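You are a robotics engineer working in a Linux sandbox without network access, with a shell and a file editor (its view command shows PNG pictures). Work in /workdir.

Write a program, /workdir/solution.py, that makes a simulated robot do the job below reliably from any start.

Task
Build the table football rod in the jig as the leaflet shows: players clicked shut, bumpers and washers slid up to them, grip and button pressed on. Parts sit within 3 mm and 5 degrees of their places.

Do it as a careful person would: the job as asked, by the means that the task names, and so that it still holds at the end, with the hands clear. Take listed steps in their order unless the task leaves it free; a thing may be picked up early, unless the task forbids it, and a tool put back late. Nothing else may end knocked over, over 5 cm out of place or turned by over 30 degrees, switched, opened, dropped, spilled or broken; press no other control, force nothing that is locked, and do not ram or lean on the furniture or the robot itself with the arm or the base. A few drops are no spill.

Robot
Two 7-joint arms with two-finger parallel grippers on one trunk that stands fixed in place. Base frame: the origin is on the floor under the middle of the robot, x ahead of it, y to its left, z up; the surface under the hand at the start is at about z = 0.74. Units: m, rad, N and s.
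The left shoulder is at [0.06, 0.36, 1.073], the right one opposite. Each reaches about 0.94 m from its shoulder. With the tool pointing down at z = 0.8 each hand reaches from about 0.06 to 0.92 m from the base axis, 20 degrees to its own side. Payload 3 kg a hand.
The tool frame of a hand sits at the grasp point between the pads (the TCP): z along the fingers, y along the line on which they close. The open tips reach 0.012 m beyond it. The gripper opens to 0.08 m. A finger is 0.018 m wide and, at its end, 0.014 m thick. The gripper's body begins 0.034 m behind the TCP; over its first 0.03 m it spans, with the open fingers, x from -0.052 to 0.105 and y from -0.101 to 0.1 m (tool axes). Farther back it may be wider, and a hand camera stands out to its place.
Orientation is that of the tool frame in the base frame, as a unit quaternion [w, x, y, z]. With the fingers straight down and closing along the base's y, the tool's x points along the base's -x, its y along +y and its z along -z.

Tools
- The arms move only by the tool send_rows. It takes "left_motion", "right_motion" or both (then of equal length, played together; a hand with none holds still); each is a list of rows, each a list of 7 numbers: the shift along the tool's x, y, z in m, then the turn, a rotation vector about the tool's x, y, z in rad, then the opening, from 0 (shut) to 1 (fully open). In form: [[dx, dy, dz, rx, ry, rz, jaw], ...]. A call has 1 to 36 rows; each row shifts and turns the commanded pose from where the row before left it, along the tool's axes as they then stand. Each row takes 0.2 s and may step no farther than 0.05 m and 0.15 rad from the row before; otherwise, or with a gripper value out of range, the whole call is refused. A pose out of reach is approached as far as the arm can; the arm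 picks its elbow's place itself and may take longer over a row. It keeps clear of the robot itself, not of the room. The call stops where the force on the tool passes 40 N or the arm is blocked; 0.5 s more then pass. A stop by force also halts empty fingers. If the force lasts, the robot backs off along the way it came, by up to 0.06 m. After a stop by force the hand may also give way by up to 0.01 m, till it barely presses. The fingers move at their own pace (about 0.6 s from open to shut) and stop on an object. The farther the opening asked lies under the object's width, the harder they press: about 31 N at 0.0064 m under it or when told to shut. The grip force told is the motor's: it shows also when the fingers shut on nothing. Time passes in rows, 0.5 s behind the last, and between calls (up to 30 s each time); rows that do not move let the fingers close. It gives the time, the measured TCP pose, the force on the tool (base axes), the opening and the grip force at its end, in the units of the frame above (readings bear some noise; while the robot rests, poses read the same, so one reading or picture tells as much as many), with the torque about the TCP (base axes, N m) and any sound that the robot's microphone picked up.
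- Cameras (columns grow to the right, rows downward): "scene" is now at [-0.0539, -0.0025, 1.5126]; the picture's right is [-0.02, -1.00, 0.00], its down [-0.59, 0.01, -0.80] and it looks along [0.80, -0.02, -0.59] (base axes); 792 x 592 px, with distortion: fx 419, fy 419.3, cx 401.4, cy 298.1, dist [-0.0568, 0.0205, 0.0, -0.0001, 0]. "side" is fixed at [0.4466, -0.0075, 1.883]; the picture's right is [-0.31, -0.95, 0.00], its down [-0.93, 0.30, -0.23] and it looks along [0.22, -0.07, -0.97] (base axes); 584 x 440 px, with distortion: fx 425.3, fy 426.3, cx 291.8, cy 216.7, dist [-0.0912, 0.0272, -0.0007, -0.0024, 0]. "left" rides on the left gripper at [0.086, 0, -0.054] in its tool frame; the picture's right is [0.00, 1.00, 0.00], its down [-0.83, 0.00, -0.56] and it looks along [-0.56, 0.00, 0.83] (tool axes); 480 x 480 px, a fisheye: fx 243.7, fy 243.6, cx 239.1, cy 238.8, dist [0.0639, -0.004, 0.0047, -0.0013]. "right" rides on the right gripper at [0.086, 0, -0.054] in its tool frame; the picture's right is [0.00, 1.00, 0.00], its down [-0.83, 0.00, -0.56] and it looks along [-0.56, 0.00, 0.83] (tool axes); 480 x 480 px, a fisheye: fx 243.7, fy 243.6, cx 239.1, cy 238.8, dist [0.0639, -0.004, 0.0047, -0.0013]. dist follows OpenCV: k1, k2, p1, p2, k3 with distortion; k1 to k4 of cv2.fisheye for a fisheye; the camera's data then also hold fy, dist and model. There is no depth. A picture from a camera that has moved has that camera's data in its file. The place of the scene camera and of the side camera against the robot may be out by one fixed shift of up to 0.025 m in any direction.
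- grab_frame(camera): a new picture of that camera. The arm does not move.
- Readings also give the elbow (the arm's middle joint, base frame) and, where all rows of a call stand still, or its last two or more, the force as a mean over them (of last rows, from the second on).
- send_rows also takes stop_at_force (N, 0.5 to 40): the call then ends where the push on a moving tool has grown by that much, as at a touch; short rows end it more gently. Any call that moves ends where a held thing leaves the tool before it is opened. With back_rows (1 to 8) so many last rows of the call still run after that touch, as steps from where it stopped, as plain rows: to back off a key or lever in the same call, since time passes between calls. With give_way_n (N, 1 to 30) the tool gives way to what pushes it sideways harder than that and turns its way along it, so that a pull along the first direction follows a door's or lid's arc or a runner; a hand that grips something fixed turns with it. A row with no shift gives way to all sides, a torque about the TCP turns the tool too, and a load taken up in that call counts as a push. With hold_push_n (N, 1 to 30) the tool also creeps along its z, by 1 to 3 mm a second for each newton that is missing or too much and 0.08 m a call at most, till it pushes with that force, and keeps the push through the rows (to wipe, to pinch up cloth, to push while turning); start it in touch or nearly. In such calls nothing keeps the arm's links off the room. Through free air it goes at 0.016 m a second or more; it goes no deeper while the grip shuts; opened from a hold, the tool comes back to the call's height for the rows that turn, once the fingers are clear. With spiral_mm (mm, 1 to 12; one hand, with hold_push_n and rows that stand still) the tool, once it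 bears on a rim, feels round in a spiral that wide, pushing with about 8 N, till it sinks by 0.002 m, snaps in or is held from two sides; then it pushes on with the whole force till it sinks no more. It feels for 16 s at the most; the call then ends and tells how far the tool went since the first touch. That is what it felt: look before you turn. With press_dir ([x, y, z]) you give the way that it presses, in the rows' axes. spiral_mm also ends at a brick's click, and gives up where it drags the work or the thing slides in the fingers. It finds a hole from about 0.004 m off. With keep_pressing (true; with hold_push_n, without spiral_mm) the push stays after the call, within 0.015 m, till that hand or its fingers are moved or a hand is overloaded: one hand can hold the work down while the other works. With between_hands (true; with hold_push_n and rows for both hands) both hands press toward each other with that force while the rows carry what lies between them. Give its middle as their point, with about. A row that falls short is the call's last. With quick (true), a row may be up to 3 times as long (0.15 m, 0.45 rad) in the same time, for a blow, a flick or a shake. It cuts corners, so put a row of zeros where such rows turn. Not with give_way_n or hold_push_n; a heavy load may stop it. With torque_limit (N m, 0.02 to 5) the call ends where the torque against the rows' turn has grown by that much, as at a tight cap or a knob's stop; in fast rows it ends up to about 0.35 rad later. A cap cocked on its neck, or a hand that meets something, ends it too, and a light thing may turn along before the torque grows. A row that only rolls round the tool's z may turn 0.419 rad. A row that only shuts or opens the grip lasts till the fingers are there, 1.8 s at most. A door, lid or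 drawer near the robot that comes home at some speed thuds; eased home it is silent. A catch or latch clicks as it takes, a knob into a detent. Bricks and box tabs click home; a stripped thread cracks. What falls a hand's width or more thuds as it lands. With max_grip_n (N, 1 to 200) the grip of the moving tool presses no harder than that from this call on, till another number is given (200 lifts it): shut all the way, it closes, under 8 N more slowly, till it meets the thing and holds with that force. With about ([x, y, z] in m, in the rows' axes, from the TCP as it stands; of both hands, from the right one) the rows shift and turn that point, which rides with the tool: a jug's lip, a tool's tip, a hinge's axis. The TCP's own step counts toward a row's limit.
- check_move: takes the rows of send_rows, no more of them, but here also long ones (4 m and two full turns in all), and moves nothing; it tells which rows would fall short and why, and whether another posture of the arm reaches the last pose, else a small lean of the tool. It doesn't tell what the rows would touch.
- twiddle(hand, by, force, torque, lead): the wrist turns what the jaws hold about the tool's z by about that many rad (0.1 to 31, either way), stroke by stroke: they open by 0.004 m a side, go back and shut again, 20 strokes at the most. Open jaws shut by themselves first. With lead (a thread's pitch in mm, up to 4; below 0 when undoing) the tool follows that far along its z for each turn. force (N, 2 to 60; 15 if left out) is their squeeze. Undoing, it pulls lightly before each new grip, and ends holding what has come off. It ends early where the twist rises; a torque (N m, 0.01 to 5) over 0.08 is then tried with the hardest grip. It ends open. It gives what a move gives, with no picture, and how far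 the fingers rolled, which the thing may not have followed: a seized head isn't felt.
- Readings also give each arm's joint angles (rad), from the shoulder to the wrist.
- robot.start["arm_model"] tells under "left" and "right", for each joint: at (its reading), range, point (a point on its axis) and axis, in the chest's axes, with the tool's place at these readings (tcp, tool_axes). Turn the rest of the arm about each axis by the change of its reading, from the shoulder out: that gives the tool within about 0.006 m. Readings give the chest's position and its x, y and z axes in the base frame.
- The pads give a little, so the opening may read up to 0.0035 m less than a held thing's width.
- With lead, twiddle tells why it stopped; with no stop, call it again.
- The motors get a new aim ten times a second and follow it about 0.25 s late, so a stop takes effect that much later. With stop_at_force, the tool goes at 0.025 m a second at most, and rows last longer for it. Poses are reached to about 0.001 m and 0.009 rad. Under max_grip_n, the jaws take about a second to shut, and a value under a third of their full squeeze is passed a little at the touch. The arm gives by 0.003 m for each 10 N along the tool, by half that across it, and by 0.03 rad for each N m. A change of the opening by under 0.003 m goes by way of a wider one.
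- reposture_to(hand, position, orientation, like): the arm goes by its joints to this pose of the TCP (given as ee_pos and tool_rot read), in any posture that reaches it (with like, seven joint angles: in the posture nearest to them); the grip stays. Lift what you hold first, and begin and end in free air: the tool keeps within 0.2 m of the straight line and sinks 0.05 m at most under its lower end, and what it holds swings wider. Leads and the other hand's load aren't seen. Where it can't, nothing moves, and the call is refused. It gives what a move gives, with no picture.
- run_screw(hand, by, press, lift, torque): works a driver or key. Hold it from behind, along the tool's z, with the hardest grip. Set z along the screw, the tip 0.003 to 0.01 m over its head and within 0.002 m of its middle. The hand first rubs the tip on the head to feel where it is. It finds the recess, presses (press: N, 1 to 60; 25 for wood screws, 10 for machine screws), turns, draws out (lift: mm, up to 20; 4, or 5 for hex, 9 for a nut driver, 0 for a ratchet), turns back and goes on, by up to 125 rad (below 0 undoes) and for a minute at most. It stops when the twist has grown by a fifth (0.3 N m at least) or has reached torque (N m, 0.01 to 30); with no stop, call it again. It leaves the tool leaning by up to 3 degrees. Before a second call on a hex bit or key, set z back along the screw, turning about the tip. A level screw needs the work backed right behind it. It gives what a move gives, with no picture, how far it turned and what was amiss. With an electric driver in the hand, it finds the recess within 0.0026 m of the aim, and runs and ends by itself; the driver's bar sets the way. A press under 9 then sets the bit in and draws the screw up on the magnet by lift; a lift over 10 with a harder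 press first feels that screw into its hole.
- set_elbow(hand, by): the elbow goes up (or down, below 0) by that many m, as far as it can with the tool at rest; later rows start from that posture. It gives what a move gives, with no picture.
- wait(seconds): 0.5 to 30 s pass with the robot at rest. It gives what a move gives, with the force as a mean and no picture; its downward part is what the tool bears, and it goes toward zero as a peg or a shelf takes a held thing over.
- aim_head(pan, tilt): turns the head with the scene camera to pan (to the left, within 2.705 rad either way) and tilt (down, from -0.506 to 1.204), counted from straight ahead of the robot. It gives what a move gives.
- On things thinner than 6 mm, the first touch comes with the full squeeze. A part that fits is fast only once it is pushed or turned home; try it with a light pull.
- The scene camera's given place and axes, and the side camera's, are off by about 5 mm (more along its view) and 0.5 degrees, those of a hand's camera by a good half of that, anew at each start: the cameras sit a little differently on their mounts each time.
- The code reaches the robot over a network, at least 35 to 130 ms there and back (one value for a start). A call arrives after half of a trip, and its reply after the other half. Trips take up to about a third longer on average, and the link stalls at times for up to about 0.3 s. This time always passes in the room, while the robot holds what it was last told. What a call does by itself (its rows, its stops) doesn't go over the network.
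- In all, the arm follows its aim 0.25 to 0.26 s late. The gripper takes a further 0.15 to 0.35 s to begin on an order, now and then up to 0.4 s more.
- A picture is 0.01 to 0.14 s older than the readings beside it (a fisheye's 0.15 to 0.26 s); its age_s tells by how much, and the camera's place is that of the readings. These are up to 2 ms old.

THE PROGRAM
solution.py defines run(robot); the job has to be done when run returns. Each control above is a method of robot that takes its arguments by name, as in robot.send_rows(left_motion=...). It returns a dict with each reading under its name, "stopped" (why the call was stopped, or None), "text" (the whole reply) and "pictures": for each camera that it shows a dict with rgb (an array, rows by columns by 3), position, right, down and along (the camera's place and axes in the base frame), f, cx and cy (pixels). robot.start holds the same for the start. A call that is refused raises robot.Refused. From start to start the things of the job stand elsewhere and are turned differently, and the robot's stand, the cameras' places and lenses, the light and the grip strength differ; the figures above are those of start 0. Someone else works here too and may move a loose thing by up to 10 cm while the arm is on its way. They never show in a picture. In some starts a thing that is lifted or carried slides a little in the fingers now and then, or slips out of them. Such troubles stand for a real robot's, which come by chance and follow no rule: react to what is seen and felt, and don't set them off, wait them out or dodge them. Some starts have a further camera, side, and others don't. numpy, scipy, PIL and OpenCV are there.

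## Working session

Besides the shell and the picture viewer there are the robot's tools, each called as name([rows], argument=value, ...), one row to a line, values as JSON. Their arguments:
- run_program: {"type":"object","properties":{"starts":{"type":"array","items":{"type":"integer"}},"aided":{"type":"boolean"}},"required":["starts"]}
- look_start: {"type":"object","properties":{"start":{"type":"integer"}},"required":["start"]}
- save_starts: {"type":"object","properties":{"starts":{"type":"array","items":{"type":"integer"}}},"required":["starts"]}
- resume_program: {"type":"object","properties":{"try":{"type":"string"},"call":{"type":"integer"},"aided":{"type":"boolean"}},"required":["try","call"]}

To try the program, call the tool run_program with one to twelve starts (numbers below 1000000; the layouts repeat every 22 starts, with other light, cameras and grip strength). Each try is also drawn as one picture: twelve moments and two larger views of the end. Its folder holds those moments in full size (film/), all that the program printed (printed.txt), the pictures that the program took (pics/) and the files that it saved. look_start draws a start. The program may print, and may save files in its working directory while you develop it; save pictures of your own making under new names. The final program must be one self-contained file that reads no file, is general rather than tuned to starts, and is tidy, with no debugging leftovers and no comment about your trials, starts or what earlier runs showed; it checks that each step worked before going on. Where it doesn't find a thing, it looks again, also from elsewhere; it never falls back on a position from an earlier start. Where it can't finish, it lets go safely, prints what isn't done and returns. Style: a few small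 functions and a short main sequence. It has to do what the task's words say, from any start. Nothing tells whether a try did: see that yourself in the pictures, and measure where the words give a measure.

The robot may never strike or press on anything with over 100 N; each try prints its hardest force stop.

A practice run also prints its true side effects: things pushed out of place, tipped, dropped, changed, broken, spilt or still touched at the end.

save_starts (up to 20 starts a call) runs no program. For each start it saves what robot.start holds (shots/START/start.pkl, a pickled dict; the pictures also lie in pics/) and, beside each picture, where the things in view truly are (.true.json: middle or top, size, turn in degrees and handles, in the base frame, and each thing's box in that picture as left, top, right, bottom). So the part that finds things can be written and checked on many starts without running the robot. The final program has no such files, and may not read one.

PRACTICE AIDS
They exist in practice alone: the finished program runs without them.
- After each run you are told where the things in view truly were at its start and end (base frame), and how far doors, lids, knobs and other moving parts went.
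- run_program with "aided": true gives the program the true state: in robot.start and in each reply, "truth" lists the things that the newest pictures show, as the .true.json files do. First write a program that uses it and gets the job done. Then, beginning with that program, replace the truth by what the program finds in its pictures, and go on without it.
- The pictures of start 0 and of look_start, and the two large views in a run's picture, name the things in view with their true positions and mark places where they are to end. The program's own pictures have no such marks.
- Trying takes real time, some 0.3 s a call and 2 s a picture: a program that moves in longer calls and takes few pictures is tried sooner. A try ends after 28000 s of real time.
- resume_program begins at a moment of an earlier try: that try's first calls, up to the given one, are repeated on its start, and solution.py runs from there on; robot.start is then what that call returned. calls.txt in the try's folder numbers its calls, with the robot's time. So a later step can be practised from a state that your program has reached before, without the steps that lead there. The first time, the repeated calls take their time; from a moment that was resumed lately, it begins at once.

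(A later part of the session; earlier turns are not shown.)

```bash
cd /workdir/dev; cut -c1-200 ../runs/012_start0/printed.txt | sed "s/\['stops so.*//" | head -52
```

```text
294 at r [ 637.8 -265.   764.7] err [-0.83  0.   -0.78] [-0.17 -0.3   0.07] F [ 0.4 -0.1 -0.3] T [-0.01  0.01 -0.02] w 46.0 g 0.1  
296 shut r [ 637.8 -265.1  765.1] err [-0.83 -0.1  -0.38] [-0.09 -0.22  0.08] F [-1.2 -0.3  0.1] T [ 0.01  0.   -0.04] w 28.9 g 31.3  
    bumper [ 809.6 -514.7  796.5] [ 0.3 -0.2 -0.5] [-0.01 -0.02 -0.02] 28.9  
    bumper [ 809.7 -513.9  796.5] [ 0.2 -0.1  0.3] [ 0.01 -0.01  0.  ] 28.9  
    bumper [ 810.6 -512.4  796.1] [-0.2  0.4  0. ] [-0.04  0.02 -0.02] 28.9  
    bumper [ 810.6 -510.1  796.2] [ 0.3 -0.6  0.1] [0.02 0.04 0.03] 28.9  
    bumper [ 809.7 -509.2  795.7] [ 0.9 -1.  -0.5] [-0.02  0.06 -0.01] 28.9  
    bumper [ 809.7 -508.   796.4] [-0.3 -1.4 -0.8] [-0.03  0.02  0.01] 28.9  
    bumper [ 809.6 -507.2  796. ] [ 0.5 -3.8 -2.3] [-0.01  0.01 -0.04] 28.9  
    bumper [ 809.6 -506.8  795.8] [ 0.1 -5.1 -1.9] [-0.06 -0.01 -0.03] 28.9  
    bumper [ 809.8 -506.2  795.2] [ 1.1 -7.  -1.7] [-0.07  0.   -0.07] 28.9  
    bumper [ 809.9 -501.   795. ] [ 0.4 -0.9 -0.4] [ 0.01  0.   -0.03] 28.9  
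    bumper [ 809.8 -500.1  795.2] [ 0.2 -0.4  0.3] [ 0.    0.02 -0.02] 28.9  
    bumper [ 809.9 -498.2  795. ] [ 0.6 -0.4 -0.6] [-0.01 -0.01 -0.02] 28.9  
325 along r [ 810.5 -328.4  795.3]  F [-0.8 -3.5 -2.2] T [-0.05 -0.02 -0.02] w 28.9 g 31.3  
   truth [('steel r', [0.81, -0.163, 0.793], 179.0, 90), ('rubber ', [0.639, 0.005, 0.763], 0.0, 90), ('rubber ', [0.81, -0.329, 0.792], 179.0, 90)]
340 at r [640.  -99.4 764.4] err [-0.63  0.6  -0.58] [-0.09 -0.06  0.08] F [-0.1  0.  -0.1] T [-0.02 -0.02 -0.03] w 45.8 g 0.1  
342 shut r [637.4 -98.9 764.1] err [-3.23  1.1  -0.88] [-0.17  0.03  0.15] F [-7.5  1.7  1.1] T [ 0.06  0.13 -0.09] w 27.8 g 31.2  
    grip [ 809.5 -549.9  796.4] [ 0.2  0.1 -1.4] [0.03 0.   0.  ] 27.7  
    grip [ 809.5 -548.4  797. ] [-0.8 -1.  -0.4] [0.02 0.01 0.01] 27.7  
    grip [ 809.4 -547.2  796.6] [-1.2  0.8 -1.2] [-0.01  0.01  0.  ] 27.7  
    grip [ 809.5 -545.1  796.4] [ 1.2  0.3 -0.4] [ 0.01 -0.04 -0.03] 27.7  
    grip [ 809.3 -544.1  796.3] [ 0.6 -2.5 -1.2] [-0.06 -0.01 -0.01] 27.7  
    grip [ 809.4 -543.   796.3] [ 0.5 -2.2 -1.8] [-0.08 -0.01 -0.02] 27.7  
    grip [ 809.  -539.8  796.4] [ 0.   0.5 -1.3] [-0.02  0.03 -0.02] 27.7  
    grip [ 809.1 -539.2  796.4] [ 0.1 -0.7 -0.9] [-0.03 -0.01 -0.01] 27.7  
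    grip [ 809.2 -537.7  795.9] [ 0.1 -0.4 -0.6] [ 0.   -0.01 -0.02] 27.7  
    grip [ 809.1 -534.8  796. ] [ 0.2 -0.4  0. ] [ 0.02  0.   -0.01] 27.7  
    grip [ 809.1 -531.3  795.8] [ 0.   0.2 -0.3] [-0.01 -0.01  0.01] 27.7  
    grip [ 809.4 -529.1  795.6] [ 0.7 -0.2 -0.6] [ 0.   -0.01 -0.01] 27.7  
    grip [ 809.4 -526.1  795.5] [-0.1  0.  -0.4] [ 0.01 -0.02 -0.01] 27.7  
    grip [ 809.3 -522.7  795.3] [-0.2 -1.3  0. ] [ 0.03 -0.02  0.  ] 27.7  
    grip [ 809.1 -521.1  795.4] [ 1.1 -4.1 -1.2] [ 0.01  0.   -0.03] 27.7  
    grip [ 809.2 -516.   794.6] [ 0.1 -0.7 -1.1] [ 0.04 -0.01 -0.01] 27.7  
    grip [ 809.2 -515.1  795.2] [ 0.3 -3.7 -1. ] [0.08 0.   0.02] 27.7  
    grip [ 809.4 -510.8  794.7] [ 1.  -1.8 -1.2] [ 0.04 -0.03 -0.04] 27.7  
    grip [ 809.5 -507.9  794.7] [-0.2 -3.1 -1.4] [0.12 0.   0.  ] 27.7  
    grip [ 809.4 -504.8  795. ] [-0.1 -1.9 -1.9] [0.02 0.02 0.04] 27.7  
    grip [ 809.3 -502.   794.5] [-0.4 -1.8 -0.8] [ 0.07  0.03 -0.03] 27.7  
    grip [ 809.3 -500.2  794.1] [ 0.8 -4.2 -1.7] [ 0.05  0.02 -0.05] 27.7  ['heard: snap']
    grip [ 809.8 -500.   793.8] [ 0.7 -9.1 -1.6] [0.09 0.02 0.07] 27.7  
    grip [ 809.6 -499.8  794. ] [  0.1 -13.1  -1.9] [ 0.06  0.   -0.01] 27.7  
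    grip [ 809.5 -499.7  794.1] [  0.9 -16.9  -0.9] [0.02 0.06 0.05] 27.7  
    grip [ 809.7 -496.2  794.6] [  0.8 -16.   -0.8] [0.   0.01 0.03] 27.599999999999998  
    grip [ 810.1 -496.1  794.5] [ -1.  -20.2   0.3] [ 0.02 -0.01  0.05] 27.599999999999998  
    grip [ 809.8 -490.6  795.2] [  0.6 -16.2   0.2] [-0.03 -0.01 -0.01] 27.599999999999998  
    grip [ 809.6 -490.5  795.2] [  1.8 -21.1  -0.7] [0.02 0.   0.03] 28.099999999999998  
    grip [ 809.7 -488.   795.2] [  1.9 -21.7  -0.7] [-0.05 -0.02  0.02] 27.5  
    grip [ 809.7 -486.7  795.4] [  1.3 -23.6   0.8] [-0.04  0.02  0.01] 27.5  
   truth [('steel r', [0.81, -0.162, 0.793], 2.0, 90), ('wooden ', [0.81, -0.5, 0.793], 180.0, 90)]
   truth [('steel r', [0.81, -0.163, 0.793], 3.0, 90), ('wooden ', [0.81, -0.501, 0.793], 180.0, 90)]
401 at r [ 639.6 -205.   763.5] err [-1.03  0.   -0.48] [0.08 0.27 0.  ] F [ 0.3  0.8 -0.6] T [-0.05 -0.03  0.  ] w 46.3 g 0.0  
```

```bash
cd /workdir; ls; ls dev runs; cat dev/p1_motion.py; cat dev/dbg.py
```

```text
dev
pics
runs
shots
solution.py
start0
truth.py
dev:
ba.py
base.py
dbg.py
e1.py
e2.py
e3.py
e4.py
e5.py
e6.py
e7.py
e8.py
e9.py
fitdev.py
geo.py
m0.npy
m2.py
m_nest.py
mont.py
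mount_left.npy
mount_right.npy
p1_motion.py

runs:
002_start1
004_start0
005_start0
006_start0
007_start0
008_start0
009_start0
010_start0
011_start0
012_start0
"""Builds the table football rod in its jig with two arms, guided by the hand cameras and by feel."""
import itertools

import cv2
import numpy as np
from scipy.optimize import least_squares
from scipy.spatial.transform import Rotation

MM = 0.001
X, Y, Z = np.eye(3)


class Trouble(Exception):
    """A step did not work."""


# ---------------------------------------------------------------- poses (4 x 4 matrices)

def pose(place=(0, 0, 0), turn=(0, 0, 0)):
    """The pose with this place (m) and rotation vector (rad)."""
    T = np.eye(4)
    T[:3, :3], T[:3, 3] = Rotation.from_rotvec(turn).as_matrix(), place
    return T


def shift(x=0.0, y=0.0, z=0.0):
    """A shift in mm."""
    return pose(np.array([x, y, z]) * MM)


def spin(axis, degrees):
    return pose(turn=axis * np.radians(degrees))


def inv(T):
    return np.linalg.inv(T)


def apply(T, points):
    return np.asarray(points) @ T[:3, :3].T + T[:3, 3]


def turn_of(T):
    return Rotation.from_matrix(T[:3, :3]).as_rotvec()


def moved(T, by):
    """T shifted by a vector in base axes (m)."""
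    return pose(by) @ T


def at_height(T, z):
    return moved(T, Z * (z - T[2, 3]))


def heading(T):
    return np.degrees(np.arctan2(T[1, 0], T[0, 0]))


def wrap(degrees):
    return (degrees + 180) % 360 - 180


def unit(v):
    return v / (np.linalg.norm(v, axis=-1, keepdims=True) + 1e-12)


DOWN = spin(Y, 180)


# ---------------------------------------------------------------- the arms

class Arm:
    """One arm: its last reading, the pose it was told to take, and its opening."""

    def __init__(self, robot, name):
        self.robot, self.name = robot, name
        self.side = 1 if name == 'left' else -1
        chest = np.array(robot.start['chest position'])
        self.shoulder = chest + robot.start['arm_model'][name]['point'][0]
        self.read(robot.start)
        self.aim, self.opening = self.pose, self.width

    def read(self, reply):
        w, x, y, z = reply[self.name + '_tool_rot']
        self.pose = pose(reply[self.name + '_ee_pos'], Rotation.from_quat([x, y, z, w]).as_rotvec())
        self.force = np.array(reply[self.name + '_ft_force'])
        self.torque = np.array(reply[self.name + '_wrist_torque'])
        self.width = reply[self.name + '_width'] / MM
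        self.reply = reply

    def mid_yaw(self, T):
        """The yaw at which the last wrist joint stands in the middle of its range."""
        out = T[:3, 3] - 0.207 * T[:3, 2] - self.shoulder
        return np.degrees(np.arctan2(out[1], out[0])) - 45 * self.side

    def split(self, T):
        """A tool pose as place, lean (a level rotation vector) and yaw within the wrist's range."""
        axis = np.cross(-Z, T[:3, 2])
        lean = unit(axis) * np.arctan2(np.linalg.norm(axis), -T[2, 2])
        middle = self.mid_yaw(T)
        return np.r_[T[:3, 3], lean, middle + wrap(heading(pose(turn=-lean) @ T @ DOWN) - middle)]

    def stretch(self, T):
        """How far the wrist is from the shoulder at this tool pose."""
        out = T[:3, 3] - 0.207 * T[:3, 2] - self.shoulder
        along = out @ T[:3, 2]
        return np.hypot(along, np.linalg.norm(out - along * T[:3, 2]) - 0.088)

    def reaches(self, T, spare=0.0):
        return self.stretch(T) < 0.714 - spare and abs(self.split(T)[6] - self.mid_yaw(T)) < 158


def leg(starts, goals, step):
    """Poses along straight lines, equally many for each arm."""
    ends = {arm: (arm.split(starts[arm]), arm.split(goal)) for arm, goal in goals.items()}
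    count = 1
    for a, b in ends.values():
        turn = np.linalg.norm(b[3:6] - a[3:6]) + np.radians(abs(b[6] - a[6]))
        count = max(count, int(np.ceil(max(np.linalg.norm(b[:3] - a[:3]) / (step * MM), turn / 0.14))))
    return {arm: [pose(s[:3], s[3:6]) @ spin(Z, s[6]) @ DOWN for s in np.linspace(a, b, count + 1)[1:]]
            for arm, (a, b) in ends.items()}


def play(paths, **options):
    """Sends each arm through its list of poses. Returns why it stopped early, or None."""
    for first in range(0, len(next(iter(paths.values()))), 36):
        motion = {}
        for arm, path in paths.items():
            rows = motion[arm.name + '_motion'] = []
            for T in path[first:first + 36]:
                step, arm.aim = inv(arm.aim) @ T, T
                rows.append([*step[:3, 3].tolist(), *turn_of(step).tolist(), float(np.clip(arm.opening / 80, 0, 1))])
        reply = arm.robot.send_rows(**motion, **options)
        cut = reply['stopped'] or ('out of reach' if 'out of reach' in reply['text'] else None)
        for arm in paths:
            arm.read(reply)
            if cut or 'hold_push_n' in options:
                arm.aim = arm.pose
        if cut:
            return cut
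    return None


def move(*stages, step=40, rest=0, **options):
    """Moves through stages, each a dict of arm: pose, then stands still for some rows."""
    paths = {arm: [arm.aim] for arm in stages[0]}
    for goals in stages:
        for arm, poses in leg({arm: path[-1] for arm, path in paths.items()}, goals, step).items():
            paths[arm] += poses
    return play({arm: path[1:] + [path[-1]] * rest for arm, path in paths.items()}, **options)


def settle(goals, within=0.6):
    """Corrects the aim until the measured poses are within so many mm of the goals."""
    for gain in (1.0, 0.6, 0.5):
        errors = {arm: (goal[:3, 3] - arm.pose[:3, 3], turn_of(goal @ inv(arm.pose))) for arm, goal in goals.items()}
        if all(np.linalg.norm(e) < within * MM and np.linalg.norm(r) < 0.011 * within for e, r in errors.values()):
            return
        aims = {arm: pose(arm.aim[:3, 3] + gain * e, turn_of(pose(turn=gain * r) @ arm.aim))
                for arm, (e, r) in errors.items()}
        move(aims, rest=1)


def set_jaws(arms, opening, **options):
    """Opens or shuts the fingers (mm) and waits for them."""
    for arm in arms:
        arm.opening = opening
    play({arm: [arm.aim] * 6 for arm in arms}, **options)


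import pickle
np.set_printoptions(precision=2, suppress=True, linewidth=170)
def say(arm, tag, goal=None):
    L = arm.reply
    e = '' if goal is None else f"err {1000*(arm.pose[:3,3]-goal[:3,3])} {np.degrees(turn_of(arm.pose@inv(goal)))}"
    extra = [l[:150] for l in L['text'].split('\n') if not l.startswith(('left_', 'right_', 'time_s', 'chest', 'head', 'left joints', 'right joints', 'stopped in'))]
    print(f"{L['time_s']:.0f} {tag} {arm.name[0]} {(arm.pose[:3,3]*1000).round(1)} {e} F {arm.force} T {arm.torque} w {arm.width:.1f} g {L[arm.name+'_finger_force']} {(L['stopped'] or '')[:75]} {extra or ''}")
def snap(arm, name):
    r = arm.robot.grab_frame(camera=arm.name)
    pic = dict(r['pictures'][arm.name])
    for k in ('left_ee_pos','left_tool_rot','right_ee_pos','right_tool_rot','left_width','right_width'): pic[k] = arm.reply[k]
    pic['truth'] = r.get('truth')
    pickle.dump(pic, open(name + '.pkl', 'wb'))
    return r.get('truth')
def tool(x, y, z, yaw=0, fwd=0):
    return shift(x, y, z) @ spin(Y, -fwd) @ spin(Z, yaw) @ DOWN
def resumed(robot):
    if 'arm_model' not in robot.start:
        robot.start['arm_model'] = {'left': {'point': [[0.06, 0.36, 0]]}, 'right': {'point': [[0.06, -0.36, 0]]}}
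def show(truth, *names):
    print('   truth', [(t['name'][:7], t['centre'], t['yaw'], t['tilt']) for t in truth or [] if any(n in t['name'] for n in names)])
```

```bash
cd /workdir/dev; cat e5.py e6.py e8.py e9.py
```

```text
def run(robot):
    L, R = Arm(robot, 'left'), Arm(robot, 'right')
    Y0 = -129.7
    def pick(a, G, opening=50):
        a.opening = opening
        move({a: at_height(a.aim, max(0.88, a.aim[2,3]))}, {a: at_height(G, 0.88)}, {a: moved(G, Z*0.02)}, rest=2)
        settle({a: moved(G, Z*0.02)})
        move({a: moved(a.aim, -Z*0.02)}, step=10, rest=1); say(a, 'at', G)
        set_jaws([a], 0); say(a, 'shut', G)
        move({a: at_height(a.aim, 0.84)}, step=20, rest=3); say(a, 'lifted')
    def put(a, G, name):
        move({a: at_height(a.aim, 0.86)}, {a: at_height(G, 0.86)}, {a: moved(G, Z*0.012)}, rest=2)
        settle({a: moved(G, Z*0.012)}); say(a, 'over', G); snap(a, name + 'a')
        move({a: moved(a.aim, -Z*0.017)}, step=2, stop_at_force=5); say(a, 'down', G)
        set_jaws([a], 46); say(a, 'open', G)
        move({a: at_height(a.aim, 0.83)}, step=20, rest=3); snap(a, name + 'b')
    def shell(x, y, yaw):   # truth centre -> frame at groove, bottom
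        return shift(x, y, 740.3) @ spin(Z, yaw + 90) @ shift(22.5)
    def nest(k): return shift(810.2, Y0 + 170 * k, 780.3)
    def grip(u, tilt, flip=0): return tool(u, 0, 13.2 + abs(tilt) * 0.14, flip, tilt)
    move({R: tool(550, -420, 1000), L: tool(550, 250, 1000)})
    g = grip(-12, 8)
    pick(L, shell(641, 116, -115) @ g); put(L, nest(1) @ g, 'p0')
    g = grip(-12, 0)
    for k, s, flip in (0, shell(776, 279, 8), 0), (-1, shell(672, 287, 170), 0):
        if not L.reaches(s @ grip(-12, 0, flip)): flip = 180
        pick(L, s @ grip(-12, 0, flip))
        relay = shift(565, 10, 740.3) @ spin(Z, -90 if not flip else 90)
        put(L, relay @ grip(-12, 0, flip), f'r{k}')
        move({L: at_height(L.aim, 0.9)}, {L: tool(550, 330, 950)})
        pick(R, relay @ grip(-12, 0, flip)); put(R, nest(k) @ grip(-12, 0, flip), f'p{k+2}')
        move({R: at_height(R.aim, 0.9)}, {R: tool(600, -400, 950)})
    # rod
    def hold(x, y, z, tilt=25): return {R: tool(x, y - 280, z, 90, tilt), L: tool(x, y + 300, z, -90, tilt)}
    G = hold(905, -130, 777.3)
    G = {a: T @ shift(0, 0, -2) for a, T in G.items()}
    print([a.stretch(T) for a, T in G.items()])
    L.opening = R.opening = 30
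    back = {a: T @ shift(0, 0, -25) for a, T in G.items()}
    move({a: moved(T, [-0.06, 0, 0.08]) for a, T in back.items()}, back, rest=2); settle(back)
    snap(L, 'rodL0'); snap(R, 'rodR0')
    move({a: a.aim @ shift(0, 0, 25) for a in G}, step=10, rest=1)
    for a in G: say(a, 'rod at', G[a])
    set_jaws([L, R], 0)
    for a in G: say(a, 'rod shut', G[a])
    move({a: moved(a.aim, Z*0.045) for a in G}, step=10, rest=4)
    for a in G: say(a, 'rod up', G[a])
    H = {a: moved(T, np.array([810.2-905, Y0-35+130, 793.3-777.3])*MM) for a, T in G.items()}
    over = {a: moved(T, Z*0.018) for a, T in H.items()}
    move({a: moved(T, Z*0.03) for a, T in H.items()}, over, step=20, rest=3); settle(over)
    for a in G: say(a, 'rod over', H[a])
    snap(L, 'rodL1'); snap(R, 'rodR1')
    move({a: moved(a.aim, -Z*0.024) for a in G}, step=2, stop_at_force=6)
    for a in G: say(a, 'rod down', H[a])
    set_jaws([L, R], 30)
    for a in G: say(a, 'rod open', H[a])
    move({a: a.aim @ shift(0, 0, -30) for a in G}, {a: at_height(a.aim, 0.88) for a in G}, rest=3)
    snap(L, 'rodL2'); print([t for t in snap(R, 'rodR2') if 'pegged' in t['name'] or 'rod' in t['name']])
Y0 = -129.7
def pick(a, G, opening=50):
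    a.opening = opening
    move({a: at_height(a.aim, max(0.88, a.aim[2,3]))}, {a: at_height(G, 0.88)}, {a: moved(G, Z*0.025)}, rest=2)
    settle({a: moved(G, Z*0.025)})
    move({a: moved(a.aim, -Z*0.025)}, step=10, rest=1); say(a, 'at', G)
    set_jaws([a], 0); say(a, 'shut', G)
    move({a: at_height(a.aim, 0.85)}, step=20, rest=3)
def shell(x, y, yaw):
    return shift(x, y, 740.3) @ spin(Z, yaw + 90) @ shift(22.5)
def grip(u, tilt, flip=0): return tool(u, 0, 13.2 + abs(tilt) * 0.14, flip, tilt)
def run(robot):
    resumed(robot)
    L, R = Arm(robot, 'left'), Arm(robot, 'right')
    def nest(k): return shift(810.2, Y0 + 170 * k, 793.3)
    move({R: tool(650, -420, 950, 90), L: tool(550, 330, 950)})
    for k, s, tilt in (-1, shell(714, -464, -2), 0), (0, shell(624, -427, -24), 0), (1, shell(766, -668, 107), 14):
        g = grip(-19, tilt)
        print(R.stretch(s @ g), R.reaches(s @ g), R.stretch(nest(k) @ g))
        if not R.reaches(s @ g):
            g0 = grip(-19, 0, 180); pick(R, s @ g0); s = shift(600, -450, 740.3) @ spin(Z, 90)
            move({R: at_height(s @ g0, 0.85)}, {R: moved(s @ g0, Z*0.001)}, rest=1); set_jaws([R], 50)
        pick(R, s @ g)
        a = R; G = nest(k) @ g
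        move({a: at_height(a.aim, 0.87)}, {a: at_height(G, 0.87)}, {a: moved(G, Z*0.012)}, rest=2)
        settle({a: moved(G, Z*0.012)}); say(a, 'over', G); snap(a, f's{k+1}a')
        move({a: moved(a.aim, -Z*0.017)}, step=2, stop_at_force=5); say(a, 'down', G)
        for i in range(4 if k < 1 else 0):
            move({a: moved(a.aim, -Z*0.002)}, rest=3); say(a, 'press', G)
        show(snap(a, f's{k+1}b'), 'striped')
        set_jaws([a], 46); say(a, 'open', G)
        move({a: at_height(a.aim, 0.85)}, step=20, rest=3); show(snap(a, f's{k+1}c'), 'striped')
    a.opening = 0
    G = nest(1) @ tool(-17, 0, 13 + 13.5, 0, 14)
    move({a: moved(G, Z * 0.01)}, rest=4)
    move({a: moved(a.aim, -Z*0.017)}, step=2, stop_at_force=4); say(a, 'tip down', G)
    for i in range(5):
        move({a: moved(a.aim, -Z*0.002)}, rest=3); say(a, 'press', G)
    move({a: at_height(a.aim, 0.86)}, step=20, rest=3); show(snap(a, f's{k+1}d'), 'striped')
    move({a: at_height(a.aim, 0.9)})
Y0 = -129.7
def pick(a, G, opening=50):
    a.opening = opening
    move({a: at_height(a.aim, max(0.88, a.aim[2,3]))}, {a: at_height(G, 0.88)}, {a: moved(G, Z*0.025)}, rest=2)
    settle({a: moved(G, Z*0.025)})
    move({a: moved(a.aim, -Z*0.025)}, step=10, rest=1); say(a, 'at', G)
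    set_jaws([a], 0); say(a, 'shut', G)
    move({a: at_height(a.aim, 0.85)}, step=20, rest=3)
def shell(x, y, yaw):
    return shift(x, y, 740.3) @ spin(Z, yaw + 90) @ shift(22.5)
def grip(u, tilt, flip=0): return tool(u, 0, 13.2 + abs(tilt) * 0.14, flip, tilt)

def slide(a, G, name, force=8):
    cut = move({a: G}, step=5, stop_at_force=force); say(a, name, G); return cut
def run(robot):
    resumed(robot)
    L, R = Arm(robot, 'left'), Arm(robot, 'right')
    def nest(k): return shift(810.2, Y0 + 170 * k, 793.3)
    a = R; g = grip(-19, 12, 180); s = shell(711, -605, 71); G = nest(1) @ g
    print(R.stretch(s @ g), R.reaches(s @ g), R.stretch(G), R.reaches(G))
    g0 = grip(-19, 0, 180); pick(R, s @ g0); s = shift(620, -520, 740.3) @ spin(Z, 170)
    print(move({R: at_height(s @ g0, 0.85)}, {R: moved(s @ g0, Z*0.001)}, rest=1)); set_jaws([R], 50)
    g = grip(-19, 13, 180); pick(R, s @ g); G = nest(1) @ g
    print(move({a: at_height(a.aim, 0.87)}, {a: at_height(G, 0.87)}, {a: moved(G, Z*0.012)}, rest=2))
    settle({a: moved(G, Z*0.012)}); say(a, 'over', G); snap(a, f's3a')
    move({a: moved(a.aim, -Z*0.017)}, step=2, stop_at_force=5); say(a, 'down', G)
    set_jaws([a], 46)
    move({a: at_height(a.aim, 0.87)}, step=20, rest=3); show(snap(a, f's3c'), 'striped')
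    move({R: tool(650, -420, 950, 90)})
    for name, x, y, half, seat in ('bumper', 639, 135, 12, 199), ('washer', 641.3, 186, 3.5, 214.5):
        for a in R, L:
            sd = a.side; off = 0 if name == 'bumper' else 4
            g = tool(0, sd * off, 3, -90 * sd)
            pick(a, shift(x, -130 + sd * y, 762.5) @ g, 46); snap(a, name + a.name + '0')
            end = Y0 + (300 if sd > 0 else -370)
            def on(y): return shift(810.2, y, 793.3) @ spin(Y, -12 if sd > 0 else 0) @ g
            pre = on(end + sd * (half + 8))
            print(move({a: at_height(pre, 0.85)}, {a: pre}, rest=2)); settle({a: pre}); say(a, 'pre', pre); snap(a, name + a.name + '1')
            d = a.aim[:3, 3] - pre[:3, 3]
            if not slide(a, moved(on(end - sd * 30), d), 'onto'):
                snap(a, name + a.name + '2')
                slide(a, moved(on(Y0 + sd * (seat - 5)), d), 'along')
            show(snap(a, name + a.name + '3'), name)
            set_jaws([a], 46)
            move({a: a.aim @ shift(0, 0, -40)}, {a: at_height(a.aim, 0.88)}, rest=2); show(snap(a, name + a.name + '4'), name, 'rod')
            move({a: tool(650, -130 + 330 * sd, 920, -90 * sd)})
Y0 = -129.7
def pick(a, G, opening=50):
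    a.opening = opening
    move({a: at_height(a.aim, max(0.88, a.aim[2,3]))}, {a: at_height(G, 0.88)}, {a: moved(G, Z*0.025)}, rest=2)
    settle({a: moved(G, Z*0.025)})
    move({a: moved(a.aim, -Z*0.025)}, step=10, rest=1); say(a, 'at', G)
    set_jaws([a], 0); say(a, 'shut', G)
    move({a: at_height(a.aim, 0.85)}, step=20, rest=3)
def shell(x, y, yaw):
    return shift(x, y, 740.3) @ spin(Z, yaw + 90) @ shift(22.5)
def grip(u, tilt, flip=0): return tool(u, 0, 13.2 + abs(tilt) * 0.14, flip, tilt)

def feel(a, d, far, limit, name, step=1.5):
    p0 = a.pose[:3, 3].copy()
    for i in range(40):
        F = a.force - (a.force @ d) * d
        move({a: moved(a.aim, (d * step + (F * 0.12 if np.linalg.norm(F) > 0.8 else 0)) * MM)}, rest=2)
        print('   ', name, (a.pose[:3, 3] * 1000).round(1), a.force, a.torque, a.width, a.reply['stopped'] or '', [l for l in a.reply['text'].split('\n') if 'heard' in l] or '')
        if (a.pose[:3, 3] - p0) @ d > far * MM or -a.force @ d > limit or a.reply['stopped']: break
def run(robot):
    resumed(robot)
    L, R = Arm(robot, 'left'), Arm(robot, 'right')
    a = R; end = Y0 - 370
    move({R: tool(650, -420, 950, 90)})
    g = tool(0, 0, 3, 90)
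    def on(y): return shift(810.2, y, 793.3) @ g
    pick(a, shift(639, -265, 762.5) @ spin(Y, -7) @ g, 46)
    pre = on(end - 16); move({a: at_height(pre, 0.85)}, {a: pre}, rest=2); settle({a: pre}); snap(a, 'b1')
    feel(a, Y, 16, 20, 'bumper')
    move({a: moved(a.aim, Y * ((Y0 - 196) * MM - a.aim[1, 3]))}, step=5, stop_at_force=8); say(a, 'along')
    set_jaws([a], 46)
    move({a: a.aim @ shift(0, 0, -40)}, {a: at_height(a.aim, 0.88)}, rest=2); show(snap(a, 'b4'), 'bumper', 'rod')
    move({a: tool(810, end + 40, 835, 90)}, rest=2); snap(a, 'end')
    move({a: at_height(a.aim, 0.88)})
    pick(a, shift(641, -100, 762) @ spin(Y, -7) @ g, 46)
    pre = on(end - 52); move({a: at_height(pre, 0.85)}, {a: pre}, rest=2); settle({a: pre}); snap(a, 'g1')
    feel(a, Y, 14, 20, 'grip'); feel(a, Y, 50, 30, 'grip', 3)
    show(snap(a, 'g2'), 'grip', 'rod')
    set_jaws([a], 46); ye = a.pose[1, 3] * 1000 - 48
    move({a: a.aim @ shift(0, 0, -40)}, {a: at_height(a.aim, 0.88)}, rest=2); show(snap(a, 'g4'), 'grip', 'rod')
    pick(a, shift(641, -205, 761) @ spin(Y, -7) @ g, 46)
    pre = on(ye - 22); move({a: at_height(pre, 0.85)}, {a: pre}, rest=2); settle({a: pre}); snap(a, 'c1')
    feel(a, Y, 20, 25, 'button')
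    set_jaws([a], 46)
    move({a: a.aim @ shift(0, 0, -40)}, rest=2); show(snap(a, 'c4'), 'button', 'grip', 'rod')
```

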